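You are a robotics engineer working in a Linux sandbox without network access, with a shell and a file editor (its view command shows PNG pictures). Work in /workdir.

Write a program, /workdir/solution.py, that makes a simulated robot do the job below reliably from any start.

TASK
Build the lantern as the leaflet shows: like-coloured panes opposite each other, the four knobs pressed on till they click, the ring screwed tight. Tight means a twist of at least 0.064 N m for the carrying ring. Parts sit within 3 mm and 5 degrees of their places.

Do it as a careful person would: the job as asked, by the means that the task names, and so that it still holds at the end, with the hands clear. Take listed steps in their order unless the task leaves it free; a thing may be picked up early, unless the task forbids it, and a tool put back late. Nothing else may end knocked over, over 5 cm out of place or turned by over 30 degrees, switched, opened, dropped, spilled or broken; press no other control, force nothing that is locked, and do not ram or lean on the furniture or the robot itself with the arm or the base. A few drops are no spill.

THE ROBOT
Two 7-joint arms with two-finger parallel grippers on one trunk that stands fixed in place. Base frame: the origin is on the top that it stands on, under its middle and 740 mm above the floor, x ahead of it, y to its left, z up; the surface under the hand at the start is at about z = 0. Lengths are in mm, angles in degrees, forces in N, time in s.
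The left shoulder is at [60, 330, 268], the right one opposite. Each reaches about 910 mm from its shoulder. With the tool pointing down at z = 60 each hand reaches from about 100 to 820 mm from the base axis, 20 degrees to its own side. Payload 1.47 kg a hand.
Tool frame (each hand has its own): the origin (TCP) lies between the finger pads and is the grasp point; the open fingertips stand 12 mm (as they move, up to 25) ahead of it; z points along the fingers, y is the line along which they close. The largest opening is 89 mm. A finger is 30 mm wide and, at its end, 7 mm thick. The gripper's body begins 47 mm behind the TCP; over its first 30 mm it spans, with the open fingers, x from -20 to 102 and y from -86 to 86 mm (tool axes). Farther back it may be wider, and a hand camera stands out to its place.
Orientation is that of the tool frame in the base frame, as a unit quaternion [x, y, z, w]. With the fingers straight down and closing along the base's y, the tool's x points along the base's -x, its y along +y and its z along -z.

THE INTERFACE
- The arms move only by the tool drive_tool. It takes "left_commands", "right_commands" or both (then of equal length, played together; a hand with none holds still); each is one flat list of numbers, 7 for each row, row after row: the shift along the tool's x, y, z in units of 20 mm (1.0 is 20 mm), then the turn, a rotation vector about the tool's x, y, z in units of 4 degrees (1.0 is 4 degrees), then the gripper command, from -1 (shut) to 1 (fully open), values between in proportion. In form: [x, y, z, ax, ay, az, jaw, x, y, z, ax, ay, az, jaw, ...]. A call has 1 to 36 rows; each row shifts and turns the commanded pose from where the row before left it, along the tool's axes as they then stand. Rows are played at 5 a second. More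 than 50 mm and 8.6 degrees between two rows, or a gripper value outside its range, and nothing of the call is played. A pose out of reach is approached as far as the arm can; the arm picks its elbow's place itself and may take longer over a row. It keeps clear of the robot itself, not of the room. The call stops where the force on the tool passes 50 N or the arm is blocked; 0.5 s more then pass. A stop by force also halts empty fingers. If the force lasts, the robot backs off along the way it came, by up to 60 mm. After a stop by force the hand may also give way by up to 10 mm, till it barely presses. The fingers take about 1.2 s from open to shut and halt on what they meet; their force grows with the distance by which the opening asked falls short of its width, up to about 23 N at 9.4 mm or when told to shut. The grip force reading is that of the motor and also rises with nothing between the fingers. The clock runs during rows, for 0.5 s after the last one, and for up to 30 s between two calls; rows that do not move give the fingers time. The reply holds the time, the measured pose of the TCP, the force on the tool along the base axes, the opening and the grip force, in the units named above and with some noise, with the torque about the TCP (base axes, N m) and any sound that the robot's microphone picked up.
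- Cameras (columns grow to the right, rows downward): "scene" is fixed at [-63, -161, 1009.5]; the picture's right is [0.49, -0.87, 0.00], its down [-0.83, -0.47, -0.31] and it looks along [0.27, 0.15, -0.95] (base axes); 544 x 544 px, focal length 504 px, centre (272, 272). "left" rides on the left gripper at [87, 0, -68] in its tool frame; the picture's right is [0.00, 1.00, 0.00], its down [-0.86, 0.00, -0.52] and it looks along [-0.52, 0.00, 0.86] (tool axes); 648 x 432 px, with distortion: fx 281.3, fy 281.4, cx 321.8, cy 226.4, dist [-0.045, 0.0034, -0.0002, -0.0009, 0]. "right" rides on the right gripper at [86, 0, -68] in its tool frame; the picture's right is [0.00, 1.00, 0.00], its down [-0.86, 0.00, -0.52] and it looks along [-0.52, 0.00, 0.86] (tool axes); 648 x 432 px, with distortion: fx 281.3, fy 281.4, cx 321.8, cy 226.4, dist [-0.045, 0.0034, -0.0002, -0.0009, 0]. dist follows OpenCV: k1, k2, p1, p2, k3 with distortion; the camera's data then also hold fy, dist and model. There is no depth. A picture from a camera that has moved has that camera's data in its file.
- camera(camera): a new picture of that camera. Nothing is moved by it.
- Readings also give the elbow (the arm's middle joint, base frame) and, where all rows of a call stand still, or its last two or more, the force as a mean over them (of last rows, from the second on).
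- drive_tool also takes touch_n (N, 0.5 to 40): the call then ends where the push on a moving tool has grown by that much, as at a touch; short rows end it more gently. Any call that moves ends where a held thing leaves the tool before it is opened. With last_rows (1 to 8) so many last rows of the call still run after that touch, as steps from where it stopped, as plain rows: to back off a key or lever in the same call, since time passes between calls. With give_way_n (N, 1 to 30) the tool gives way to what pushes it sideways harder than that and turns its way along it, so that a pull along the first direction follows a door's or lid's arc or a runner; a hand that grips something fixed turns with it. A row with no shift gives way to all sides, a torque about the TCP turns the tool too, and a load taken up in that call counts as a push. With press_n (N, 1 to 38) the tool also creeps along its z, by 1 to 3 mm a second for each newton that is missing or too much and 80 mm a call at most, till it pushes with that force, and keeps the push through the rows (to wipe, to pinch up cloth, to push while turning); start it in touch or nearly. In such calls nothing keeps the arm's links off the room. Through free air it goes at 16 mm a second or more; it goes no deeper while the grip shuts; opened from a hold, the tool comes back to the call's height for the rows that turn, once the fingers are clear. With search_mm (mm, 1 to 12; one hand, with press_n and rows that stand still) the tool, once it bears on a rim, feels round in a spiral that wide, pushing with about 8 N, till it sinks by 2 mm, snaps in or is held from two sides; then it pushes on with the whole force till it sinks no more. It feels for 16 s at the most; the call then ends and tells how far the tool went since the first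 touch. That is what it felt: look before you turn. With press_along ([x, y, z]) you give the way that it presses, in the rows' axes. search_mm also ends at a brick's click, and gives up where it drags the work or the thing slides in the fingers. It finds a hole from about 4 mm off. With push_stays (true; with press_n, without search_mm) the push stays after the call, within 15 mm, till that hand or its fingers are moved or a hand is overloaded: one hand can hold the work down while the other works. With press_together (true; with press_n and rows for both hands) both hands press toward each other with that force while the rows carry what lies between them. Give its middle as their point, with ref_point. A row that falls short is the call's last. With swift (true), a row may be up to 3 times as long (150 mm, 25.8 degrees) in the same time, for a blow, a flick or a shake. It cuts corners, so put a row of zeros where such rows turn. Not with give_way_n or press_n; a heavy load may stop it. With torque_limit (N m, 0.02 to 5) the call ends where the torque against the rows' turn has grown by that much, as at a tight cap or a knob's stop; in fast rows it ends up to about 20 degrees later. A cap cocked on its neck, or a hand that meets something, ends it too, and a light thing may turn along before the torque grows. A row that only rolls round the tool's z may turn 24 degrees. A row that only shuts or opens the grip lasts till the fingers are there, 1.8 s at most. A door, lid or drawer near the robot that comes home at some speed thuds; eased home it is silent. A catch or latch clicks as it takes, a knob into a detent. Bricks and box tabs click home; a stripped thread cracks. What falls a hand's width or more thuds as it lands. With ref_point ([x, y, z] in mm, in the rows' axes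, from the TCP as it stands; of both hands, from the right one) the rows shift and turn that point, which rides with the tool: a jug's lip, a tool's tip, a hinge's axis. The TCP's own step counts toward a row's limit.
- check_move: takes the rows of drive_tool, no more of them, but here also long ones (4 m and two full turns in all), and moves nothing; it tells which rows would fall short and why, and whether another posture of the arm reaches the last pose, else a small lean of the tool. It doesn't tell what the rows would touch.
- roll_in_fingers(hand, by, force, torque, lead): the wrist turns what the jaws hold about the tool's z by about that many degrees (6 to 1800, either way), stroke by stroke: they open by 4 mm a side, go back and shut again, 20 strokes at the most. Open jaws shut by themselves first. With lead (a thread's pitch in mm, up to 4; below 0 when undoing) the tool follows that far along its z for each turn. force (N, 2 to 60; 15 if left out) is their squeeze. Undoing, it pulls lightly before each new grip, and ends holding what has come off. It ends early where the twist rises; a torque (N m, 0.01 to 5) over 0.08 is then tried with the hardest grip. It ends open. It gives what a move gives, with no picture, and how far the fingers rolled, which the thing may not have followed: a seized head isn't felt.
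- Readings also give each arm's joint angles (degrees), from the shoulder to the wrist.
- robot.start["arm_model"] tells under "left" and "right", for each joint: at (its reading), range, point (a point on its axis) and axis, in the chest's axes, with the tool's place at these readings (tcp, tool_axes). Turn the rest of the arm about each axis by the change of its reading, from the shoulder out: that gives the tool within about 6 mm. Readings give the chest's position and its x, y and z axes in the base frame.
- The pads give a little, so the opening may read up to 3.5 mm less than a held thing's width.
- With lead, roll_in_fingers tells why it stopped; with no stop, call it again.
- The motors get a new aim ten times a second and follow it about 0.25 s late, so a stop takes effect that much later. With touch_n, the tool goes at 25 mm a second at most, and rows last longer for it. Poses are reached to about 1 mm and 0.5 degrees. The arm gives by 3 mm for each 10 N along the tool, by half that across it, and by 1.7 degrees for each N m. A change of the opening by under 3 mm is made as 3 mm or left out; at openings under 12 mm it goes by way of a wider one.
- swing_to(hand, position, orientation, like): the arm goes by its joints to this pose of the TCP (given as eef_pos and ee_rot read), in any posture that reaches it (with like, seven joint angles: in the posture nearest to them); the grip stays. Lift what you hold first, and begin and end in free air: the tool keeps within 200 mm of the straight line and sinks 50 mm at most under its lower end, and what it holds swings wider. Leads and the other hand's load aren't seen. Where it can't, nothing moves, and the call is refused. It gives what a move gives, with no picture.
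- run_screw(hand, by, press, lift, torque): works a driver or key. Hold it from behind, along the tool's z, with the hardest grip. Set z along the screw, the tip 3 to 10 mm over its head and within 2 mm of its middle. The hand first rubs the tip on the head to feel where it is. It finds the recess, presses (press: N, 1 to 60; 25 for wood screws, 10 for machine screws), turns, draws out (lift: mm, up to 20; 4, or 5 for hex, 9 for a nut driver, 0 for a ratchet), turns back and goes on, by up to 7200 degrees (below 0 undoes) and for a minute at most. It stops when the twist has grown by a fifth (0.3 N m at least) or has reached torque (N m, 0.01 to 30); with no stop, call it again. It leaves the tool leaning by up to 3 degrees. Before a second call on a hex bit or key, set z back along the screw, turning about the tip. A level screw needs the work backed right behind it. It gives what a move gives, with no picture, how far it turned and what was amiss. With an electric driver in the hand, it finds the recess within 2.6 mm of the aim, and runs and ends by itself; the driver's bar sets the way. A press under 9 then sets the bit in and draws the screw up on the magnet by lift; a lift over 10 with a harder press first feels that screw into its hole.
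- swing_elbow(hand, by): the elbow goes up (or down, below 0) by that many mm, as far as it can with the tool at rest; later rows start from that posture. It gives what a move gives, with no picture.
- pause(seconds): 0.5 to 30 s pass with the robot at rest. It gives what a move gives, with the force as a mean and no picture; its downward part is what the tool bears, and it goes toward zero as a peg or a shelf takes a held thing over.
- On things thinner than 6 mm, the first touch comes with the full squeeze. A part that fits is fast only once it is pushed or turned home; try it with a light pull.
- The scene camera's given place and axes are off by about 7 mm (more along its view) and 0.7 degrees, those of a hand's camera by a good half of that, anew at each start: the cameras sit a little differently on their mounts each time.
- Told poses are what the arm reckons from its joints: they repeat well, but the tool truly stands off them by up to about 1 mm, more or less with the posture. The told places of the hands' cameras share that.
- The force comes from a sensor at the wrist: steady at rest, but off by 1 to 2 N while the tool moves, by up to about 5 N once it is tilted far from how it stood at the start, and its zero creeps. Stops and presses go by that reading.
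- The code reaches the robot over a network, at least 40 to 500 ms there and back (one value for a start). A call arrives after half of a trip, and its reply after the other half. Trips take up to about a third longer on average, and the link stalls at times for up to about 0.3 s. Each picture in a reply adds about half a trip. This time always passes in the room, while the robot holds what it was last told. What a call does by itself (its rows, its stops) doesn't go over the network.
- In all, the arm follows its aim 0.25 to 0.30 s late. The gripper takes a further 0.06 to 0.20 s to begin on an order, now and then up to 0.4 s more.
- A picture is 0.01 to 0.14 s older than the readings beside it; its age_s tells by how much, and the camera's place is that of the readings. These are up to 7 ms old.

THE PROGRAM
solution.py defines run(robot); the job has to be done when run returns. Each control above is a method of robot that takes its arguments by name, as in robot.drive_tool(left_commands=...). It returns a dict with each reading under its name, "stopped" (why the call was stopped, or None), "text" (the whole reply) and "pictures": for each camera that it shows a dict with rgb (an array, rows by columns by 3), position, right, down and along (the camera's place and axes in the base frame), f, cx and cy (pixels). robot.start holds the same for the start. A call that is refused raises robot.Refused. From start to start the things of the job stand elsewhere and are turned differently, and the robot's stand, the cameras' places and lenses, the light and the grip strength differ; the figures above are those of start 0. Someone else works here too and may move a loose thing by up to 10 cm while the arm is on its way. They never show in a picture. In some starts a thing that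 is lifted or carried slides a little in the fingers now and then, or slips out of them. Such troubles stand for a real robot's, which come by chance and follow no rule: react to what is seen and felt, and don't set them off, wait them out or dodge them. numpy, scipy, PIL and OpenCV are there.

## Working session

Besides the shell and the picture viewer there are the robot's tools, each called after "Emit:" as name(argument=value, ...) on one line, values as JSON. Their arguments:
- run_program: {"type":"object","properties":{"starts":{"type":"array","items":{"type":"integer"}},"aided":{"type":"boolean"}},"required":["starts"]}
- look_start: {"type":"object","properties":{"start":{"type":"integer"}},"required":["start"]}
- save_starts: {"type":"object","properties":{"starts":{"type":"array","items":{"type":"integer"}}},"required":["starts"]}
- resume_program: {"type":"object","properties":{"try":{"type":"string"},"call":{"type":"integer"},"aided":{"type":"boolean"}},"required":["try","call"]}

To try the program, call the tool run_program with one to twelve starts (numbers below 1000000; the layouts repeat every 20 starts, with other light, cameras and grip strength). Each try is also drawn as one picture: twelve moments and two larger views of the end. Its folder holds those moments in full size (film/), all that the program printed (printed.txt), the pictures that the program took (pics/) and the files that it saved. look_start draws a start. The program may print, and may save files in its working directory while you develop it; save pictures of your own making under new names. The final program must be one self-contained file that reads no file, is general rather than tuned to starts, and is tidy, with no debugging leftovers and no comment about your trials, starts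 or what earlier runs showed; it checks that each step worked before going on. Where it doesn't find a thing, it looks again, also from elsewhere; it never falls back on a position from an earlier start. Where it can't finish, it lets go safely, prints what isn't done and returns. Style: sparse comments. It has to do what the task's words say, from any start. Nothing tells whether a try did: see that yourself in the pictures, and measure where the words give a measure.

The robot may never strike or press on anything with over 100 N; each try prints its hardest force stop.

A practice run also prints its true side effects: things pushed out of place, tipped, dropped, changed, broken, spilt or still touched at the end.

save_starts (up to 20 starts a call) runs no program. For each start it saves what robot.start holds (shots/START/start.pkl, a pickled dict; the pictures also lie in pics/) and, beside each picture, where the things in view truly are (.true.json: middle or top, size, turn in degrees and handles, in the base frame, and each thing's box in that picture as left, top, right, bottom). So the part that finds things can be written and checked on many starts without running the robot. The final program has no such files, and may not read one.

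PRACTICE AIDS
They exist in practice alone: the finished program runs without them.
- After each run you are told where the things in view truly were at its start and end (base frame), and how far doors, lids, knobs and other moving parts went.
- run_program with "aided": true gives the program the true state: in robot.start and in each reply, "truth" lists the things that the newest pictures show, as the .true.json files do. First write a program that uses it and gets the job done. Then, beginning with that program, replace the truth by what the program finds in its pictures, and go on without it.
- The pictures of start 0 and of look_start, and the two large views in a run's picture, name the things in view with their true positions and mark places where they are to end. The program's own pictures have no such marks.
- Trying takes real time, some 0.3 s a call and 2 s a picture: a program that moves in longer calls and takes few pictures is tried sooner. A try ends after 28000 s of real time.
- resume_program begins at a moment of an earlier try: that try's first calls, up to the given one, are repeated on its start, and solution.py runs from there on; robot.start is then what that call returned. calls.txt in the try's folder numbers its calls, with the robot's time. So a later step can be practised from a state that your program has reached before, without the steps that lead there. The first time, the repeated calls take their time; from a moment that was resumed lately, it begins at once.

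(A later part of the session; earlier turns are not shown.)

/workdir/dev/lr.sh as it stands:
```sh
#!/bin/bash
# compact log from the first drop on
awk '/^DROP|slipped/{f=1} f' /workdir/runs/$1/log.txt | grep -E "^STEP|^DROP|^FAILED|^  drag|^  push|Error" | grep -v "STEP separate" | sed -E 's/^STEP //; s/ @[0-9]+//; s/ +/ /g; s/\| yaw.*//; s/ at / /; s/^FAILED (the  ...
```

Emit:
run_program(starts=[186,189,193,182], aided=true)

```text
start 186: the program ran to its end; ended at 1990 s after 1383 calls; force stops 0; side effects: none; picture: runs/032_start186/film.png
truly, at the start (base frame, mm): lantern plinth middle [266.0, 114.0, 34.0], turned 28.0 degrees; copper oil burner middle [435.0, 11.0, 28.0], turned -167.0 degrees; grooved post middle [401.0, 416.0, 78.0], turned -90.0 degrees; red jali pane middle [371.0, -71.0, 63.0], turned 0.0 degrees; grooved post middle [401.0, 366.0, 78.0], turned -90.0 degrees; green jali pane middle [371.0, -171.0, 63.0], turned 0.0 degrees; grooved post middle [401.0, 316.0, 78.0], turned -90.0 degrees; red jali pane middle [371.0, -121.0, 63.0], turned 0.0 degrees; grooved post middle [401.0, 266.0, 78.0], turned -90.0 degrees; green jali pane middle [371.0, -221.0, 63.0], turned 0.0 degrees; domed lantern roof middle [281.0, 346.0, 53.0], turned -90.0 degrees; acorn knob middle [227.0, -166.0, 20.0], turned -31.0 degrees; acorn knob middle [307.0, -106.0, 20.0], turned -59.0 degrees; acorn knob middle [303.0, -174.0, 20.0], turned -23.0 degrees; acorn knob middle [283.0, -19.0, 20.0], turned 35.0 degrees; carrying ring middle [466.0, 294.0, 6.0], turned 12.0 degrees
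truly, at the end (base frame, mm): lantern plinth middle [291.0, 126.0, 34.0], turned 0.0 degrees; grooved post middle [247.0, 168.0, 96.0], turned -179.0 degrees; red jali pane middle [248.0, 125.0, 97.0], turned 91.0 degrees; grooved post middle [248.0, 82.0, 96.0], turned -179.0 degrees; red jali pane middle [334.0, 126.0, 97.0], turned 91.0 degrees; grooved post middle [334.0, 83.0, 96.0], turned -89.0 degrees; green jali pane middle [291.0, 83.0, 97.0], turned 1.0 degrees; domed lantern roof middle [291.0, 126.0, 178.0], turned -89.0 degrees; acorn knob middle [250.0, 13.0, 25.0], turned 172.0 degrees; acorn knob middle [247.0, -6.0, 25.0], turned -122.0 degrees; acorn knob middle [334.0, 169.0, 161.0], turned 57.0 degrees; acorn knob middle [248.0, 82.0, 161.0], turned 134.0 degrees; carrying ring middle [466.0, 294.0, 6.0], turned 12.0 degrees
Not done: knob, ring (experiment cut).

start 189: the program ran to its end; ended at 2822 s after 1831 calls; force stops 0; side effects: none; picture: runs/032_start189/film.png
truly, at the start (base frame, mm): lantern plinth middle [238.0, 41.0, 34.0], turned -88.0 degrees; copper oil burner middle [391.0, -67.0, 28.0], turned -38.0 degrees; grooved post middle [338.0, 364.0, 78.0], turned -88.0 degrees; red jali pane middle [323.0, -120.0, 63.0], turned 2.0 degrees; grooved post middle [340.0, 314.0, 78.0], turned -88.0 degrees; green jali pane middle [326.0, -220.0, 63.0], turned 2.0 degrees; grooved post middle [341.0, 264.0, 78.0], turned -88.0 degrees; red jali pane middle [325.0, -170.0, 63.0], turned 2.0 degrees; grooved post middle [343.0, 214.0, 78.0], turned -88.0 degrees; green jali pane middle [328.0, -270.0, 63.0], turned 2.0 degrees; domed lantern roof middle [220.0, 290.0, 53.0], turned -88.0 degrees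; acorn knob middle [219.0, 137.0, 20.0], turned 124.0 degrees; acorn knob middle [189.0, -70.0, 20.0], turned 173.0 degrees; acorn knob middle [257.0, -111.0, 20.0], turned 168.0 degrees; acorn knob middle [154.0, -241.0, 9.0], turned -171.0 degrees; carrying ring middle [364.0, 68.0, 18.0], turned 56.0 degrees
truly, at the end (base frame, mm): lantern plinth middle [263.0, 41.0, 34.0], turned -89.0 degrees; grooved post middle [220.0, 83.0, 96.0], turned 1.0 degrees; red jali pane middle [220.0, 41.0, 97.0], turned 90.0 degrees; grooved post middle [221.0, -3.0, 96.0], turned 1.0 degrees; green jali pane middle [263.0, 84.0, 97.0], turned 1.0 degrees; grooved post middle [306.0, 85.0, 96.0], turned -89.0 degrees; red jali pane middle [307.0, 42.0, 97.0], turned 91.0 degrees; grooved post middle [307.0, -1.0, 96.0], turned -89.0 degrees; domed lantern roof middle [264.0, 41.0, 178.0], turned -90.0 degrees; acorn knob middle [306.0, 85.0, 161.0], turned 102.0 degrees; acorn knob middle [220.0, 83.0, 161.0], turned 118.0 degrees; acorn knob middle [269.0, 188.0, 25.0], turned 81.0 degrees; acorn knob middle [221.0, -3.0, 161.0], turned -69.0 degrees; carrying ring middle [264.0, 41.0, 224.0], turned 113.0 degrees

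start 193: the program ran to its end; ended at 1955 s after 1283 calls; force stops 0; side effects: none; picture: runs/032_start193/film.png
truly, at the start (base frame, mm): lantern plinth middle [241.0, 97.0, 34.0], turned 98.0 degrees; copper oil burner middle [442.0, 147.0, 28.0], turned 90.0 degrees; grooved post middle [401.0, 316.0, 78.0], turned -90.0 degrees; red jali pane middle [371.0, -167.0, 63.0], turned 0.0 degrees; grooved post middle [401.0, 266.0, 78.0], turned -90.0 degrees; green jali pane middle [371.0, -267.0, 63.0], turned 0.0 degrees; grooved post middle [401.0, 216.0, 78.0], turned -90.0 degrees; red jali pane middle [371.0, -217.0, 63.0], turned 0.0 degrees; grooved post middle [401.0, 166.0, 78.0], turned -90.0 degrees; green jali pane middle [371.0, -317.0, 63.0], turned 0.0 degrees; domed lantern roof middle [281.0, 246.0, 53.0], turned -90.0 degrees; acorn knob middle [295.0, -190.0, 20.0], turned 77.0 degrees; acorn knob middle [447.0, -241.0, 20.0], turned -138.0 degrees; acorn knob middle [315.0, -140.0, 20.0], turned 168.0 degrees; acorn knob middle [272.0, -59.0, 20.0], turned 157.0 degrees; carrying ring middle [448.0, 11.0, 18.0], turned 173.0 degrees
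truly, at the end (base frame, mm): lantern plinth middle [289.0, 61.0, 34.0], turned 90.0 degrees; grooved post middle [246.0, 104.0, 96.0], turned -180.0 degrees; red jali pane middle [246.0, 61.0, 97.0], turned 90.0 degrees; grooved post middle [246.0, 18.0, 96.0], turned -90.0 degrees; grooved post middle [332.0, 18.0, 96.0], turned -88.0 degrees; domed lantern roof middle [289.0, 61.0, 178.0], turned -90.0 degrees; acorn knob middle [332.0, 18.0, 161.0], turned -34.0 degrees; acorn knob middle [246.0, 104.0, 161.0], turned 48.0 degrees; acorn knob middle [332.0, 104.0, 161.0], turned 32.0 degrees; acorn knob middle [246.0, 18.0, 161.0], turned 53.0 degrees; carrying ring middle [289.0, 61.0, 224.0], turned 161.0 degrees

start 182: the program ran to its end; ended at 2700 s after 1548 calls; force stops 0; side effects: none; picture: runs/032_start182/film.png
truly, at the start (base frame, mm): lantern plinth middle [189.0, 138.0, 34.0], turned -116.0 degrees; copper oil burner middle [350.0, 30.0, 28.0], turned -147.0 degrees; grooved post middle [347.0, 369.0, 78.0], turned -89.0 degrees; red jali pane middle [323.0, -114.0, 63.0], turned 1.0 degrees; grooved post middle [347.0, 319.0, 78.0], turned -89.0 degrees; green jali pane middle [324.0, -214.0, 63.0], turned 1.0 degrees; grooved post middle [348.0, 269.0, 78.0], turned -89.0 degrees; red jali pane middle [323.0, -164.0, 63.0], turned 1.0 degrees; grooved post middle [348.0, 219.0, 78.0], turned -89.0 degrees; green jali pane middle [324.0, -264.0, 63.0], turned 1.0 degrees; domed lantern roof middle [227.0, 298.0, 53.0], turned -89.0 degrees; acorn knob middle [223.0, -235.0, 20.0], turned -145.0 degrees; acorn knob middle [251.0, -87.0, 20.0], turned -116.0 degrees; acorn knob middle [169.0, -44.0, 20.0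], turned 179.0 degrees; acorn knob middle [267.0, -327.0, 8.0], turned -103.0 degrees; carrying ring middle [408.0, 128.0, 13.0], turned -121.0 degrees
truly, at the end (base frame, mm): lantern plinth middle [261.0, 115.0, 34.0], turned -89.0 degrees; grooved post middle [305.0, 72.0, 96.0], turned -179.0 degrees; red jali pane middle [262.0, 71.0, 97.0], turned 1.0 degrees; grooved post middle [219.0, 71.0, 96.0], turned -179.0 degrees; green jali pane middle [218.0, 114.0, 97.0], turned 91.0 degrees; grooved post middle [217.0, 157.0, 96.0], turned -89.0 degrees; red jali pane middle [261.0, 158.0, 97.0], turned 1.0 degrees; grooved post middle [303.0, 158.0, 96.0], turned -89.0 degrees; domed lantern roof middle [261.0, 114.0, 178.0], turned -89.0 degrees; acorn knob middle [217.0, 157.0, 161.0], turned 87.0 degrees; acorn knob middle [303.0, 158.0, 161.0], turned 66.0 degrees; acorn knob middle [219.0, 71.0, 161.0], turned -177.0 degrees; acorn knob middle [305.0, 72.0, 161.0], turned -129.0 degrees; carrying ring middle [210.0, -21.0, 36.0], turned 88.0 degrees
Not done: ring (experiment cut).
```

```bash
cd /workdir; for k in 186 189 193 182; do echo "== $k"; bash dev/lr.sh 032_start$k; grep "on the roof" runs/032_start$k/log.txt; done
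```

```text
== 186
DROP burner (282 90 59 ;!!burner does not go into its seat ;m burner;!!burner does not go into its seat ;put_down right;f burner;f burner;m burner;[..]tidy pane;[..]tidy roof;f roof;m roof;DROP roof (299 131 183 ;!!roof is not in its seat ;s roof;f roof;m roof;f knob;f knob;m knob;DROP knob (320 88 177 ;click knob;!!knob is not on its pin ;s knob;f knob;f knob;m knob;!!knob slipped ;s knob;f knob;f knob;m knob;DROP knob (320 88 178 ;!!knob does not go into its seat ;m knob;!!knob does not go into its seat ;put_down right;f knob;f knob;m knob;!!no hand can get there ;m knob;!!no hand can get there ;put_down left;f knob;f knob;m knob;click knob;f knob;put_down left;f knob;f knob;m knob;click knob;f knob;put_down right;f knob;f knob;m knob;click knob;f knob;!!no knob can be taken ;f knob;!!no knob can be taken ;f knob;!!no knob can be taken ;f knob;!!no knob can be taken ;f knob;!!knob is no longer where it was ;s knob;f knob;put_down left;f knob;put_down right;f knob;f knob;m knob;!!no hand can get there ;m knob;!!no hand can get there ;put_down left;f knob;f knob;put_down left;f knob;f knob;!!knob slipped ;s knob;f knob;!!fingers meet something on the way to the knob ;f knob;!!fingers meet something on the way to the knob ;
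  on the roof (319.4 92.7 171.4 | yaw -3.1 tilt 160.2 dir -83) [320.   88.3 159.2] 0.4658337734819338
  on the roof (318.3 91.8 172.0 | yaw -109.0 tilt 167.9 dir -66) [319.4  89.3 159.3] 0.5378277593063456
== 189
!!knob slipped ;s knob;tidy plinth;put_down right;tidy plinth;put_down right;tidy plinth;set_plinth;tidy burner;f burner;f burner;m burner;DROP burner (221 41 59 ;!!burner does not go into its seat ;m burner;!!burner does not go into its seat ;put_down right;f burner;f burner;m burner;[..]!!post does not go into its seat ;put_back left;s post;f post;!!post slipped ;s post;f post;hand_over left post;m post;tidy pane;[..]tidy roof;f roof;m roof;DROP roof (253 44 181 ;!!roof is not in its seat ;s roof;f roof;m roof;f knob;f knob;m knob;DROP knob (301 13 178 ;click knob;!!knob does not click ;click knob;!!knob is not on its pin ;s knob;f knob;f knob;m knob;DROP knob (302 13 177 ;click knob;!!knob is not on its pin ;s knob;f knob;f knob;f knob;m knob;click knob;f knob;m knob;click knob;f knob;put_down right;f knob;put_down right;f knob;f knob;m knob;click knob;f knob;!!no knob can be taken ;f knob;!!no knob can be taken ;f knob;!!no knob can be taken ;f knob;!!no knob can be taken ;f knob;!!knob is no longer where it was ;s knob;f knob;!!no knob can be taken ;f knob;!!no knob can be taken ;f knob;put_down left;f knob;f knob;put_down right;f knob;f knob;m knob;click knob;f ring;f ring;m ring;DROP ring (244 27 238 ;screw ring;!!ring is not on its thread ;s ring;!!no hand can get there ;f ring;!!no ring can be taken ;f ring;!!ring needs another grasp ;f ring;!!ring slipped ;s ring;!!left hand was stopped (stopped in row 1 (left hand): the h;f ring;!!no ring can be taken ;f ring;!!no ring can be taken ;f ring;!!no ring can be taken ;f ring;put_down right;f ring;f ring;m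 ring;screw ring;
  on the roof (300.1 18.5 172.1 | yaw -75.6 tilt 175.1 dir -59) [300.7  17.6 159.2] 0.5304324183174497
  on the roof (300.1 18.3 147.4 | yaw 48.8 tilt 7.1 dir -44) [301.3  17.2 160.3] 0.5730840795972836
  on the roof (250.4 -4.7 169.0 | yaw -112.1 tilt 102.1 dir -6) [273.8  -7.4 164. ] 0.31262375234923645
  on the roof (218.1 41.7 167.8 | yaw 159.3 tilt 72.7 dir 92) [217.3  64.7 174.9] 0.39374604474227914
== 193
DROP burner (304 99 60 ;!!burner does not go into its seat ;m burner;!!burner does not go into its seat ;put_down right;f burner;f burner;m burner;[..]tidy pane;[..]tidy roof;f roof;m roof;DROP roof (298 57 182 ;!!roof is not in its seat ;s roof;f roof;m roof;f knob;!!knob is no longer where it was ;s knob;f knob;f knob;m knob;DROP knob (326 31 178 ;click knob;!!knob does not click ;click knob;!!knob is not on its pin ;s knob;f knob;f knob;m knob;DROP knob (318 22 177 ;click knob;!!knob is not on its pin ;s knob;f knob;put_down right;f knob;f knob;m knob;click knob;f knob;put_down right;f knob;f knob;m knob;click knob;f knob;put_down left;f knob;f knob;m knob;click knob;f knob;put_down left;f knob;f knob;m knob;click knob;f ring;f ring;m ring;DROP ring (311 49 238 ;screw ring;!!ring is not on its thread ;s ring;!!no hand can get there ;f ring;!!no ring can be taken ;f ring;f ring;m ring;screw ring;
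  on the roof (324.3 36.8 147.3 | yaw 157.7 tilt 6.6 dir -46) [325.4  35.7 160.2] 0.5311474140843127
== 182
!!burner slipped ;s burner;f burner;f burner;m burner;DROP burner (245 150 60 ;!!burner does not go into its seat ;m burner;!!burner slipped ;s burner;f burner;m burner;[..]tidy pane;[..]tidy roof;f roof;m roof;DROP roof (253 119 183 ;!!roof is not in its seat ;s roof;f roof;m roof;f knob;f knob;m knob;DROP knob (288 152 178 ;click knob;!!knob does not click ;click knob;!!knob is not on its pin ;s knob;f knob;f knob;m knob;DROP knob (288 152 177 ;click knob;!!knob is not on its pin ;s knob;f knob;put_down right;f knob;f knob;m knob;click knob;f knob;put_down left;f knob;f knob;m knob;click knob;f knob;put_down left;f knob;f knob;!!knob slipped ;s knob;f knob;f knob;m knob;click knob;!!knob does not click ;click knob;!!knob is not on its pin ;s knob;f knob;put_down right;f knob;f knob;m knob;click knob;f knob;put_down right;f knob;f knob;m knob;click knob;f ring;put_down right;f ring;put_down right;f ring;put_down right;f ring;put_down left;f ring;put_down left;f ring;put_down right;f ring;put_down right;f ring;put_down left;!!ring slipped ;s ring;f ring;f ring;m ring;!!ring slipped ;s ring;f ring;f ring;
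  on the roof (274.8 147.2 171.5 | yaw -166.7 tilt 138.4 dir 16) [283.1 149.7 161.8] 0.5213748811876691
  on the roof (304.6 75.4 159.3 | yaw 9.9 tilt 104.0 dir 79) [307.1  87.8 156.1] 0.5525905646106917
```

```bash
cd /workdir && awk '/^DROP knob \(302/{f=1} /STEP fetch ring/{f=0} f' runs/032_start189/log.txt | grep -E "^STEP|FAILED|knob (LEAN )?at|heard|probe|tip |on the roof" | sed -E 's/ e \[[^]]*\]//; s/ +/ /g' | cut -c1-125 | grep -v "no knob can" | awk '!(/STEP fetch/ && p==$2$3){print} {p=$2$3}' | head -90
```

```text
 fitted knob at [307.1 -0.8 163. ] tilt 0 dir 0 TRUE d [ 6.1 -18.8 2. ] tilt 0 yaw -119.0
STEP click knob @1284
 tip at -8.3
FAILED the knob is not on its pin 
STEP search knob @1284
 loose knob at [425.4 -4.8 13. ] tilt 0 dir 0 TRUE d [ 0.4 -0.8 0. ] tilt 0 yaw -83.0
STEP fetch knob @1284
 loose knob at [249.9 161.9 20. ] tilt 87 dir 90 TRUE d [-0.1 -0.1 0. ] tilt 87 yaw -13.0
STEP fetch knob @1435
 loose knob at [424.7 -4.2 13. ] tilt 0 dir 0 TRUE d [-0.3 -0.2 0. ] tilt 0 yaw -83.0
STEP fetch knob @1451
 loose knob at [425.4 -4.2 13. ] tilt 0 dir 0 TRUE d [ 0.4 -0.2 0. ] tilt 0 yaw -83.0
 held knob at [424.9 -4.1 63.1] tilt 0 dir 28 TRUE d [-0.1 0.9 0.1] tilt 0 yaw -83.0
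STEP mount knob @1472
 held knob at [307.1 -0.9 197. ] tilt 0 dir 147 TRUE d [-0.9 1.1 -0. ] tilt 0 yaw -11.0
 probe 0.0 0.0 short by -0.2 [0.1 0.4 0.4]
 fitted knob at [307. -0.6 163. ] tilt 0 dir 0 TRUE d [-1. 1.4 0. ] tilt 0 yaw -11.0
STEP click knob @1490
 tip at -0.8
 1516.1 l [306.6 -8. 197.9] F [-3.2 4.1 36.9] Tz 0.02 op 0.0 {'press_n': 38} heard: snap
STEP fetch knob @1522
 loose knob at [249.4 161.7 20. ] tilt 87 dir 90 TRUE d [-0.6 -0.3 0. ] tilt 87 yaw -13.0
 held knob at [249.9 162.3 69.9] tilt 87 dir 90 TRUE d [-0.1 0.3 -0.1] tilt 87 yaw -12.0
STEP mount knob @1544
 held knob at [305.2 85.2 196.9] tilt 0 dir 43 TRUE d [-0.8 -0.8 -0.1] tilt 0 yaw 103.0
 probe 0.0 0.0 short by -0.5 [ 0.1 -0.1 0.5]
 fitted knob at [306. 84.3 163. ] tilt 0 dir 0 TRUE d [-0. 0.3 0. ] tilt 0 yaw 103.0
STEP click knob @1565
 tip at -0.6
 1573.3 l [304.3 95. 189.5] F [ 0.8 1.4 24.6] Tz -0.04 op 0.0 {'press_n': 25} heard: snap
STEP fetch knob @1576
 loose knob LEAN at [ 153.3 -241.1 8. ] tilt 132 dir -153 TRUE d [ 0.3 -0.1 -1. ] tilt 130 yaw -176.0
 loose knob LEAN at [ 151. -240.2 8. ] tilt 132 dir -160 TRUE d [-2. 0.8 -1. ] tilt 130 yaw -176.0
STEP put_down right @1586
STEP fetch knob @1586
 loose knob at [239.9 185. 20. ] tilt 87 dir -156 TRUE d [-0.1 -0. 0. ] tilt 92 yaw -78.0
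 loose knob at [238.2 184.4 20. ] tilt 87 dir -157 TRUE d [-1.8 -0.6 0. ] tilt 92 yaw -78.0
STEP put_down right @1586
STEP fetch knob @1586
 loose knob at [228.3 180. 20. ] tilt 87 dir -0 TRUE d [-0.7 0. 0. ] tilt 92 yaw 79.0
STEP fetch knob @1586
 loose knob at [227.9 179.9 20. ] tilt 87 dir 1 TRUE d [-1.1 -0.1 0. ] tilt 92 yaw 79.0
 held knob at [226.5 180.3 69.6] tilt 88 dir 1 TRUE d [-1.5 -0.7 0.6] tilt 92 yaw 78.0
STEP mount knob @1586
 held knob at [222.1 -3.7 196.5] tilt 0 dir -116 TRUE d [ 0.1 0.3 -1.5] tilt 4 yaw -69.0
 probe 0.0 0.0 short by -2.0 [-0.1 0.6 3.2]
 fitted knob at [222.1 -3.8 163. ] tilt 0 dir 0 TRUE d [ 1.1 -0.8 0. ] tilt 0 yaw -69.0
STEP click knob @1586
 tip at -0.8
 1756.5 r [229.2 -12.4 188.8] F [ 0.5 -1.7 27.4] Tz 0.12 op 0.0 {'press_n': 25} heard: snap
STEP fetch knob @1586
FAILED the knob is no longer where it was 
STEP search knob @1586
 on the roof (300.1 18.3 147.4 | yaw 48.8 tilt 7.1 dir -44) [301.3 17.2 160.3] 0.5730840795972836
STEP fetch knob @1869
 loose knob LEAN at [301.3 17.2 160.3] tilt 7 dir -44 TRUE d [-0.7 0.2 -0.7] tilt 0 yaw -119.0
 1915.5 l [307.9 2.4 200. ] F [ 0.1 0.3 -0.9] Tz 0.02 op 15.6 heard: pop
STEP put_down left @1917
STEP fetch knob @1931
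 loose knob LEAN at [253.7 182.5 27. ] tilt 98 dir -155 TRUE d [2.7 1.5 2. ] tilt 0 yaw -30.0
STEP fetch knob @1946
 loose knob LEAN at [252.2 181.6 27. ] tilt 98 dir -158 TRUE d [1.2 0.6 2. ] tilt 0 yaw -30.0
STEP put_down right @1946
STEP fetch knob @1946
 loose knob at [234.4 180.7 25. ] tilt 0 dir 0 TRUE d [-0.6 -0.3 0. ] tilt 0 yaw 125.0
STEP fetch knob @1946
 loose knob at [234.5 179.9 25. ] tilt 0 dir 0 TRUE d [-0.5 -1.1 0. ] tilt 0 yaw 125.0
 held knob at [234.9 179.8 75.6] tilt 0 dir -37 TRUE d [-0.1 -0.2 -0.4] tilt 0 yaw 125.0
STEP mount knob @1946
 held knob at [219.8 82.6 196.7] tilt 0 dir 88 TRUE d [ 0.8 -0.4 -0.3] tilt 0 yaw 120.0
 probe 0.0 0.0 short by -0.8 [-0.4 -0.1 0.9]
 fitted knob at [219.7 84. 163. ] tilt 0 dir 0 TRUE d [0.7 0. 0. ] tilt 0 yaw 118.0
STEP click knob @1946
 tip at -0.7
 2048.2 l [217.9 78.5 198.4] F [-2.4 2.8 25.9] Tz 0.0 op 0.0 {'press_n': 25} heard: snap
```

```bash
cd /workdir && grep -l "heard.*pop" runs/0[23]*/log.txt | tr '\n' ' '; echo; awk '/STEP fetch ring/{f=1} f' runs/032_start182/log.txt | grep -E "^STEP|FAILED|ring (LEAN )?at| route" | sed -E 's/ +/ /g; s/ \[[-0-9. ]+\]$//' | cut -c1-110 | awk '/route/{r=$0;next} {if(r&&/STEP/)print r; r=""; print}' | head -48; echo ======; awk '/^DROP knob \(320.* 178/{f=1} f' runs/032_start186/log.txt | grep -B7 -m2 "no hand can get" | cut -c1-220
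```

```text
runs/021_start85/log.txt runs/022_start112/log.txt runs/032_start186/log.txt runs/032_start189/log.txt 
STEP fetch ring @1849
 loose ring at [271.1 -20.6 18.3] tilt 99 dir -0 TRUE d [ 0.1 -0.6 0.3] tilt 99 yaw 88.0
 loose ring at [270.4 -20. 18.3] tilt 99 dir -0 TRUE d [-0.6 -0. 0.3] tilt 99 yaw 88.0
STEP put_down right @1849
 route right cost 0.4 (222.1 -20.0 42.3 | yaw 0.2 tilt 180.0 dir 0)
STEP fetch ring @1849
 loose ring at [251.1 -20.7 18.3] tilt 99 dir -1 TRUE d [0.1 0.3 0.3] tilt 99 yaw 88.0
 loose ring at [251.6 -20.3 18.3] tilt 99 dir -0 TRUE d [0.6 0.7 0.3] tilt 99 yaw 88.0
STEP put_down right @1849
 route right cost 0.4 (202.4 -20.1 41.8 | yaw 179.8 tilt 179.6 dir 34)
STEP fetch ring @1849
 loose ring at [229.4 -20.1 18.3] tilt 99 dir 0 TRUE d [ 0.4 -0.1 0.3] tilt 99 yaw 89.0
 loose ring at [228.9 -19.9 18.3] tilt 99 dir -1 TRUE d [-0.1 0.1 0.3] tilt 99 yaw 89.0
STEP put_down right @1849
 route right cost 0.4 (181.7 -20.0 42.9 | yaw 0.1 tilt 180.0 dir 1)
STEP fetch ring @1849
 loose ring at [210.1 -20. 18.3] tilt 99 dir 1 TRUE d [ 0.1 -0. 0.3] tilt 99 yaw 89.0
 loose ring at [210.7 -19.8 18.3] tilt 99 dir 0 TRUE d [0.7 0.2 0.3] tilt 99 yaw 89.0
STEP put_down left @2338
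 route left cost 0.3 (183.1 -20.0 42.5 | yaw 179.8 tilt 180.0 dir -0)
STEP fetch ring @2349
 loose ring at [210.1 -21.2 18.3] tilt 99 dir 1 TRUE d [ 0.1 -0.2 0.3] tilt 99 yaw 90.0
 loose ring at [209.6 -21.2 18.3] tilt 99 dir 1 TRUE d [-0.4 -0.2 0.3] tilt 99 yaw 90.0
STEP put_down left @2387
 route left cost 0.3 (181.1 -20.0 41.5 | yaw 0.2 tilt 179.7 dir 26)
STEP fetch ring @2398
 loose ring at [210.1 -20.4 18.3] tilt 99 dir 1 TRUE d [ 0.1 -0.4 0.3] tilt 99 yaw 90.0
 loose ring at [210.9 -20.2 18.3] tilt 99 dir 1 TRUE d [ 0.9 -0.2 0.3] tilt 99 yaw 90.0
STEP put_down right @2413
 route right cost 0.4 (183.0 -20.1 41.9 | yaw -179.7 tilt 179.8 dir 45)
STEP fetch ring @2413
 loose ring at [210. -19.8 18.3] tilt 99 dir 1 TRUE d [1. 0.2 0.3] tilt 99 yaw 89.0
 loose ring at [210.4 -19.7 18.3] tilt 99 dir 0 TRUE d [1.4 0.3 0.3] tilt 99 yaw 89.0
STEP put_down right @2413
 route right cost 0.4 (182.1 -20.0 41.8 | yaw 179.9 tilt 179.9 dir -90)
STEP fetch ring @2413
 loose ring at [209.4 -20.1 18.3] tilt 99 dir -1 TRUE d [ 0.4 -0.1 0.3] tilt 99 yaw 88.0
 loose ring at [209.9 -19.7 18.3] tilt 99 dir -1 TRUE d [0.9 0.3 0.3] tilt 99 yaw 88.0
STEP put_down left @2538
FAILED the ring slipped 
STEP search ring @2544
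 loose ring at [189.3 -21.9 18.3] tilt 99 dir 180 TRUE d [0.3 0.1 0.3] tilt 99 yaw 91.0
STEP fetch ring @2559
 loose ring at [188.5 -22.1 18.3] tilt 99 dir 179 TRUE d [-0.5 -0.1 0.3] tilt 99 yaw 91.0
STEP fetch ring @2579
 loose ring at [189.4 -21.9 18.3] tilt 99 dir 180 TRUE d [0.4 0.1 0.3] tilt 99 yaw 91.0
 held ring at [190.4 -22. 67.6] tilt 99 dir 180 TRUE d [ 1.4 0. -0.4] tilt 99 yaw 91.0
STEP mount ring @2579
======
   refused [ 20. -30.  -0. 109. -11. 171. 151.] it found no way there; nothing moved
  1200.7 l [447.  192.9 510.9] e [ 0.1  0.  -0. ] F [-0.3  1.4  1.4] Tz -0.06 op 15.5 {'swing': [20.0, -30.0, -0.0, 109.0, -0.0, 71.0, -80.0]}
  1202.5 l [340.4 230.1 439.8] e [ 0.4  0.1 -0.2] F [0.1 0.4 0.4] Tz 0.03 op 15.5 {'swing': [20.0, -30.0, -0.0, 109.0, -0.0, 101.0, -25.0]}
   refused [ 20. -30.  -0. 109. -11. 171. 151.] it found no way there; nothing moved
  1205.9 l [250.  540.4 399.9] e [-0.   0.4 -0.1] F [0.  0.4 0.5] Tz 0.04 op 15.5 {'swing': [-17.0, -38.0, -19.0, 120.0, -11.0, 97.0, -153.0]}
   refused [ 52.  65. -20.  36. -11. 171. 151.] it found no way there; nothing moved
   no flight [ -15.1  -38.9  -19.8  119.6  -12.2   97.2 -152.4] [ 52.4  64.7 -20.4  35.5 -11.  171.2 150.6]
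FAILED no hand can get there 
--
   refused [  20.  -30.   -0.  109.    1.  175. -153.] it found no way there; nothing moved
  1216.1 l [370.9 276.2 450.6] e [0.2 0.2 0.1] F [-0.3  0.6  0.7] Tz 0.0 op 15.5 {'swing': [20.0, -30.0, -0.0, 109.0, -12.0, 97.0, -152.0]}
  1219.4 l [340.5 230.1 440.5] e [0.5 0.1 0.5] F [0.1 0.4 0.4] Tz 0.02 op 15.5 {'swing': [20.0, -30.0, -0.0, 109.0, -0.0, 101.0, -25.0]}
   refused [  20.  -30.   -0.  109.    1.  175. -153.] it found no way there; nothing moved
  1222.9 l [250.4 540.1 400.1] e [0.4 0.1 0.1] F [0.2 0.2 0.3] Tz 0.03 op 15.5 {'swing': [-17.0, -38.0, -19.0, 120.0, -11.0, 97.0, -153.0]}
   refused [  33.   68.   29.   31.    1.  175. -153.] it found no way there; nothing moved
   no flight [ -14.8  -38.7  -19.7  119.4  -12.5   97.5 -151.9] [  33.1   67.7   28.6   31.1    1.   174.6 -152.9]
FAILED no hand can get there 
```

```bash
cd /workdir; wc -l src/*; cat src/p9*
```

```text
   188 src/p1.py
   204 src/p2.py
   331 src/p3.py
   363 src/p4.py
   363 src/p5.py
   379 src/p6.py
   186 src/p7.py
   378 src/p8.py
   408 src/p9.py
  2800 total
# ---------------------------------------------------------------- the job

PITCH = 1
TIGHT = 0.095


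class Seat:
    """A place in the plinth's frame, and the part that has been put there."""

    def __init__(self, kind, pose, red=False):
        self.kind, self.pose, self.red = kind, pose, red
        self.part, self.fast, self.misses, self.turned = None, False, 0, 0

    @property
    def filled(self):
        return self.part is not None and self.part.state == 'fitted'

    @property
    def done(self):
        return self.filled and (self.fast or self.kind not in (KNOB, RING))

    def takes(self, part):
        return self.kind is part.kind and self.red == part.red and not self.filled


def lantern_seats():
    return ([Seat(BURNER, shift(z=PLINTH_HEIGHT))]
            + [Seat(POST, shift(43 * i, 43 * j, 22)) for i, j in CORNERS]
            + [Seat(PANE, turn(z=yaw) @ shift(0, 43, PLINTH_HEIGHT), yaw % 180 > 0) for yaw in (90, 270, 0, 180)]
            + [Seat(ROOF, shift(z=133))]
            + [Seat(KNOB, shift(43 * i, 43 * j, 138)) for i, j in CORNERS]
            + [Seat(RING, shift(z=193))])


class Job(Porter):
    """Builds the lantern, one step after the other."""

    def __init__(self, robot):
        super().__init__(robot)
        # A fit to a poor picture can also end in a numerical error.
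        self.troubles = Failed, robot.Refused, ValueError, LookupError, StopIteration, cv2.error
        self.seats, self.tidied = lantern_seats(), []

    # ---- the plinth and the room around it

    def choose_site(self):
        """A place on the tray for the lantern, square to it and as far from the small parts as can be."""
        scene = self.scene
        small = scene.small_parts()
        stuck = [part for part in small if not any(self.routes_to(part, any_grasps(part), 1))]
        yaw = 90 * round(heading((inverse(scene.tray) @ self.plinth.pose)[:3, 0]) / 90)

        def cost(site):
            gaps = [(block(site, 64, 0, 99).distance(part.middle) - part.kind.half.max(), part in stuck) for part in small]
            return (((site[0, 3] - 300) / 25) ** 2 + (site[1, 3] / 90) ** 2 + apart(site, self.plinth.pose) / 150
                    + sum((1 + 9 * hard) * (3 * (gap < 10) + 2 * ramp(gap, 70, 10)) for gap, hard in gaps))

        def works(site):
            posts = [box for seat in self.seats if seat.kind is POST for box in Part(POST, site @ seat.pose).boxes()]
            grasps = [upright_grasps(pane)[0].tool for pane in scene.of(PANE)]
            return (block(site, 64, 0, 99).distance(moved(scene.tray, (*PEGS[0], 20))) > 10
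                    and room_along(grasps, cloud_of(22), posts) > 3)

        sites = [scene.tray @ flat(x, y, FELT, yaw) for x in span(-40, 40, 10) for y in span(-60, 70, 10)]
        return next(filter(works, sorted(sites, key=cost)))

    def on_site(self, part):
        points = moved(part.pose, part.kind.points)
        return clearance(points, np.full(len(points), 8), Part(LANTERN, self.site).boxes()) < 0

    def tidy(self, stage):
        """Takes up a small part that lies on the site, or that could not be taken once the lantern stands."""
        for part in self.scene.small_parts():
            if not part.handy:
                later, near = self.scene.later(part.kind, self.site), block(self.site, 64, 0, 99).distance(part.middle) < 90
                grasps = chain(fitting_grasps(part), [] if near else any_grasps(part))
                part.handy = not self.on_site(part) and any(pick_routes(later, self.hands, part, grasps, 1.1))
                log('TIDY', part.kind.name, part.middle) if not part.handy else None  #D
                if not part.handy and self.failures < 4 and self.pick_anyhow(part):
                    return
        self.tidied.append(stage)

    def plan(self):
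        self.site = self.choose_site()
        log('SITE', ps(self.site), 'plinth', ps(self.plinth.pose))  #D

    def plinth_ways(self):
        """Free ways for the plinth to its site, the lowest first; on the lowest it is only lightened and slid."""
        scene, pose = self.scene, self.plinth.pose
        start = flat(*pose[:2, 3], FELT, heading(pose[:3, 0]))
        end = min((self.site @ turn(z=yaw) for yaw in range(0, 360, 90)), key=lambda pose: length(rotation_between(start, pose)))
        sagging, boxes = (PLINTH.cloud - 6 * UP, np.zeros(len(PLINTH.cloud))), scene.things([self.plinth])
        least = min(5, room_along([start], sagging, boxes) - 0.5, room_along([end], sagging, boxes) - 0.5)
        stops = [between(start, end, 0.5) @ shift(*place) for place in grid(span(-150, 150, 30), span(-150, 150, 30), [0])]
        stops = [stop @ turn(*rotation_between(stop, other)) for stop in stops + [start, end] for other in (stop, start, end)
                 if scene.from_edge(stop[:3, 3]) < max(-10, scene.from_edge(start[:3, 3]) + 1)]
        stops.sort(key=lambda stop: round(apart(start, stop) + apart(stop, end)))
        for height in (2, 12, 24, 34, 56, 90)[int(scene.from_edge(start[:3, 3]) > 35):]:
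            ways = ([raised(pose, height) for pose in (start, stop, end)] for stop in stops)
            yield from islice((way for way in ways if room_along(through(way, 10), sagging, boxes, least) >= least), 5)

    def can_carry(self, hand, joints, tools):
        return (room_along(through(tools, 15), cloud_of(42), self.scene.obstacles([self.plinth], hand), 0) >= 0
                and follow(self.scene, hand, joints, through(tools, 60)) is not None)

    def set_plinth(self):
        scene, plinth = self.scene, self.plinth
        if plinth.state == 'lost':
            self.search(plinth)
        if plinth.state == 'lost':
            raise Failed('the plinth is not found')
        if any(map(self.on_site, scene.small_parts())):
            self.site, self.tidied = None, []
            raise Failed('the site is not free')
        if plinth.state == 'held':
            self.set_down(self.loaded())

        def leads_on(route, way):
            tools = [route.top] + [pose @ inverse(route.grasp.held) for pose in way]
            return not route.hand.bars(route.goal, route.joints) and self.can_carry(route.hand, route.joints, tools)

        routes = list(self.routes_to(plinth, upright_grasps(plinth), 24))
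        hand = self.grab(plinth, (route for way in self.plinth_ways() for route in routes if leads_on(route, way)), plinth)
        ways = ([pose @ inverse(hand.held) for pose in way] for way in self.plinth_ways())
        way = next((way for way in ways if self.can_carry(hand, hand.joints, way) and hand.can_go(*way)), None)
        if way is None:
            raise Failed('the plinth cannot be brought to its site')
        log('  way', *[ps(pose @ hand.held) for pose in way])  #D
        for pose, step in zip(way, (2, 6, 6)):
            hand.way_out = [raised(pose, 50), raised(pose, 150)]
            self.move(hand, pose, step=step, twist=2.5)
        self.set_down(hand)
        pose = self.sight(hand.look('plinth_down'), plinth, plinth.pose)
        if pose is None or apart(pose, self.site) > 10:
            plinth.lose(plinth.pose)
            raise Failed('the plinth is not on its site')
        self.site = plinth.pose = flat(*pose[:2, 3], FELT, heading(pose[:3, 0]))
        plinth.state = 'fitted'

    def set_down(self, hand):
        """Lowers the load until what is under it bears it, and lets go."""
        lowest = moved(hand.aim @ hand.held, hand.part.kind.points)[:, 2].min()
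        hand.go(raised(hand.aim, -4 - lowest), step=3, touch_n=9 if hand.part is self.plinth else 4)
        hand.way_out = [raised(hand.aim, 55), raised(hand.aim, 170)]
        self.let_go(hand, hand.opening + 16, 'loose')

    # ---- fitting parts

    def can_fit(self, hand, held, seat, without=()):
        return any(seat_routes(self.scene, hand, seat.kind, held, self.plinth.pose @ seat.pose, without))

    def seat_for(self, part):
        return next(seat for seat in self.seats if seat.takes(part))

    def search(self, part):
        """Also sees whether a lost post or pane has dropped into its seat."""
        super().search(part)
        if part.kind in LONG and part.state == 'loose' and part.upright:
            for seat in self.seats:
                if seat.takes(part) and apart(part.pose, self.plinth.pose @ seat.pose) < 3:
                    seat.part, part.state = part, 'fitted'

    def fetch(self, seat):
        """Picks up a part of a seat's kind: for fitting if that can be done, else so that it can be made handier."""
        kind, known = seat.kind, {}

        def routes(part):
            def fits(route):
                key = route.hand, part.red, self.on_site(part), tuple(np.round(route.grasp.held[:3].ravel() * 3))
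                if key not in known:
                    known[key] = self.can_fit(route.hand, route.grasp.held, self.seat_for(part), [part])
                return known[key]

            return self.routes_to(part, fitting_grasps(part), 6, fits)

        if kind is not ROOF and any(self.push(part) for part in self.scene.of(kind, 'loose') if part.misses > 2):
            return None
        for state in ('loose', 'racked') if self.failures < 3 else ('racked', 'loose'):
            parts = sorted(self.scene.of(kind, state), key=lambda part: not part.inspected)
            options = [(route.cost - 3 * part.inspected + 50 * (part.red != seat.red), index)
                       for index, part in enumerate(parts) for route in islice(routes(part), 1)]
            rough = [part for part in parts if state == 'loose' and kind is not ROOF and not part.inspected]
            if options:
                part = parts[min(options)[1]]
                return self.inspect(part) if part in rough else self.pick(part, routes(part), self.seat_for(part))
            if state == 'loose' and kind is not ROOF and any(map(self.pick_anyhow, parts)):
                return None
            if rough:
                return self.inspect(rough[0])
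            if state == 'loose' and kind in LONG and any(self.push(part) for part in parts if self.on_site(part)):
                return None
        for part in self.scene.of(kind, 'loose') * (kind is not ROOF):
            if self.push(part):
                return None
            part.inspected = self.failures % 4 < 3
        for part in self.scene.of(kind, 'lost')[:1]:
            self.search(part)
        raise Failed(f'no {kind.name} can be taken')

    def put_down(self, hand):
        """Lays a small part down for a hand that can fit it."""
        seat = next(seat for seat in self.seats if not seat.done)
        takers = self.hands
        if seat.kind is hand.part.kind and self.plinth.state == 'fitted':
            model = Part(seat.kind, seat.kind.pose((0, 0, 0), 0, seat.kind.lying[0]))
            held = next(fitting_grasps(model)).held
            takers = [taker for taker in (hand, self.other(hand)) if self.can_fit(taker, held, seat)][:1]
        self.lay_down(hand, takers)

    def mount(self, seat):
        """Fits the part in the hand to its seat."""
        hand, fit = self.loaded(), FITS[seat.kind]
        part = hand.part
        seat.misses += 1
        if part.kind in SMALL and seat.misses % 2 == 0:
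            hand.bound_for = None
        routes = seat_routes(self.scene, hand, part.kind, hand.held, self.plinth.pose @ seat.pose)
        route = self.approach(easiest(routes, 12, self.shunned))
        if hand.slipping:
            raise Failed(f'the {part.kind.name} is slipping')
        place = seat.pose @ turn(z=heading((inverse(self.plinth.pose @ seat.pose) @ route.goal @ hand.held)[:3, 0]))
        view = hand.look('over_' + part.kind.name)
        if part.kind not in (KNOB, RING):
            self.sight_load(hand, view)
        else:  #D
            tlog(view, Part(part.kind, view.tool @ hand.held, state='held'))  #D
        self.sight_lantern(hand, view)
        goal = self.plinth.pose @ place @ inverse(hand.held)
        near = raised(goal, fit.hover)
        self.move(hand, near)
        hand.way_out.insert(0, near)
        hand.heard = ''
        try:
            self.lower(hand, goal, fit)
        except Failed:
            # A part that slips out now may well drop into its seat; the checks that follow will tell.
            if hand.part or part.kind in LONG:
                raise
        seat.part, seat.fast, seat.turned = part, 'snap' in hand.heard and part.kind is KNOB, 0
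        part.pose, part.state = self.plinth.pose @ place, 'fitted'
        self.let_go(hand, fit.release)
        if part.kind not in (KNOB, RING):
            self.confirm(hand, part)
        else:  #D
            tlog(hand.look('done_' + part.kind.name), part)  #D

    def click(self, seat):
        """Presses a knob home with the shut fingers."""
        knob = seat.part
        route = self.approach(easiest(press_routes(self.scene, self.hands, knob), 1, self.shunned))
        hand = route.hand
        if route.goal[2, 2] < -0.9:
            self.sight_lantern(hand, hand.look('press'))
        goal = knob.pose @ inverse(route.grasp.held)
        hand.way_out.insert(0, raised(goal, 16))
        self.move(hand, hand.way_out[0])
        rest = hand.force
        hand.go(raised(goal, -8), step=2, touch_n=4)
        log('  tip at %.1f' % (hand.pose[2, 3] - goal[2, 3]))  #D
        if not hand.stopped:
            knob.lose(knob.pose)
            raise Failed('the knob is not on its pin')
        before, hand.heard = hand.pose[2, 3], ''
        for force in (25, 32, 38):
            if not hand.heard:
                self.press(hand, force, rest)
        if 'snap' not in hand.heard or 'pop' in hand.heard:
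            self.move(hand, raised(goal, 6), step=4)
            hand.go(raised(goal, -8), step=2, touch_n=4)
            log('  tip now at %.1f' % (hand.pose[2, 3] - goal[2, 3]))  #D
            if not hand.stopped or hand.pose[2, 3] > max(before - 1.2, goal[2, 3] - 1.5):
                raise Failed('the knob does not click')
        seat.fast = True
        self.move(hand, hand.way_out[0], step=8)
        hand.way_out.pop(0)

    def stroke(self, hand, rest, most):
        """Turns the ring, in small steps where it resists; gives the angle and whether it is tight."""
        start, angle, careful, twists = hand.aim, 0, 0, [0]
        while angle < (most + 20 if careful else most - 3):
            if careful:
                hand.go(hand.aim @ turn(z=1.2), wait=2)
                careful -= 1
                twists.append(hand.torque[2] - rest)
                if twists[-1] > 1.5 * TIGHT or min(twists[-2:]) > TIGHT:
                    return angle, True
            else:
                step = min(60, most - angle)
                hand.go(hand.aim @ shift(z=PITCH * step / 400) @ turn(z=step), twist=10, torque_limit=0.05)
                careful = 30 if hand.stopped else 0
            angle = (rotation_between(start, hand.aim)[2] + 90) % 360 - 90
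        return angle, False

    def screw(self, seat):
        """Turns the ring down by its hoop, stroke by stroke, until it is tight."""
        ring = seat.part
        route = self.approach(self.routes_to(ring, [grasp._replace(opening=46) for grasp in upright_grasps(ring)], 4))
        hand, ring.pose = route.hand, route.grasp.tool @ route.grasp.held
        view = hand.look('ring')
        self.sight_lantern(hand, view)
        tlog(view, ring)  #D
        self.reach(route, ring)
        for _ in range(20):
            if hand.roll > 60:
                for _ in range(2):
                    self.move(hand, hand.aim @ turn(z=-90), twist=22)
            hand.drive(hand.still(3))
            rest = hand.torque[2]
            hand.grip(0)
            if hand.opening < 3:
                hand.grip(46)
                ring.lose(ring.pose)
                raise Failed('the ring is not on its thread')
            angle, tight = self.stroke(hand, rest, min(180, 95 - hand.roll))
            seat.turned += angle
            ring.pose = ring.pose @ shift(z=-PITCH * angle / 360) @ turn(z=-angle)
            hand.grip(46)
            log('  turned %.0f' % seat.turned, tight, 'roll %.0f' % hand.roll)  #D
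            if tight:
                tlog(hand.look('tight'), ring)  #D
                seat.fast = seat.turned > 3 * 360
                break
        if not seat.fast:
            raise Failed('the ring does not go down on its thread')

    # ---- the order of the steps

    def next_step(self):
        """The first thing that remains to be done, with its arguments; None once the lantern is built."""
        hand = self.loaded()
        seat = next((seat for seat in self.seats if not seat.done), None)
        if not self.surveyed:
            return self.survey,
        if hand and hand.part is self.plinth:
            return self.set_plinth,
        if hand and (hand.offering or hand.slipping):
            return self.separate if hand.offering else self.put_back, hand
        if hand and hand.bound_for and self.plinth.state == 'fitted':
            return self.mount, hand.bound_for
        if hand:
            return (self.put_down, hand) if hand.part.kind in SMALL else (self.hand_over, hand, self.seat_for(hand.part))
        if seat is None:
            return None
        for part in self.scene.parts:
            if part.state == 'lost' and not part.sought:
                return self.search, part
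        if self.site is None:
            return self.plan,
        stage = seat.kind if self.plinth.state == 'fitted' else PLINTH
        if stage not in self.tidied + [POST, KNOB, RING]:
            return self.tidy, stage
        if stage is PLINTH:
            return self.set_plinth,
        if not seat.filled:
            return self.fetch, seat
        return self.click if seat.kind is KNOB else self.screw, seat

    def progress(self):
        return self.surveyed + (self.surveyed and self.plinth.state == 'fitted') + sum(seat.done for seat in self.seats)

    def build(self):
        """Takes the steps until the lantern stands or too many of them have led nowhere."""
        best, steps, trouble = 0, 0, 'the steps lead nowhere'
        while step := self.next_step():
            if steps > 45 or self.failures > 12:
                raise Failed(trouble)
            steps, self.route = steps + 1, None
            for hand in self.hands:
                hand.may_flip = self.failures > 3 or hand.part is not None and flipped(hand.joints)
                hand.barred = hand.barred * (steps > 1 and self.failures % 5 < 4)
            log('STEP', step[0].__name__, *[getattr(getattr(a, 'kind', a), 'name', '') for a in step[1:]], '@%.0f' % self.hands[0].reply['time'])  #D
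            try:
                step[0](*step[1:])
            except self.troubles as error:
                log('FAILED', error, '' if isinstance(error, Failed) else 'EXC ' + __import__('traceback').format_exc())  #D
                self.failures, trouble = self.failures + 1, error
                self.shunned += [self.route] * bool(self.route)
            if self.progress() > best:
                best, steps, self.failures, self.shunned = self.progress(), 0, 0, []

    def finish(self):
        """Puts down what is still held and takes the hands away."""
        for attempt in range(4):
            with suppress(*self.troubles):
                hand = self.loaded()
                if hand and hand.offering:
                    self.separate(hand)
                if hand and (hand.part is self.plinth or attempt > 1):
                    self.set_down(hand)
                elif hand and hand.part.kind in SMALL:
                    self.lay_down(hand, [])
                elif hand:
                    self.put_back(hand)
                for hand in self.hands:
                    self.park(hand)

    def undone(self):
        return ', '.join(dict.fromkeys(seat.kind.name for seat in self.seats if not seat.done))


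def run(robot):
    job = Job(robot)
    try:
        job.build()
    except Exception as error:
        print(f'Not done: {job.undone()} ({error}).')
        log('EXC', __import__('traceback').format_exc())  #D
    job.finish()
```

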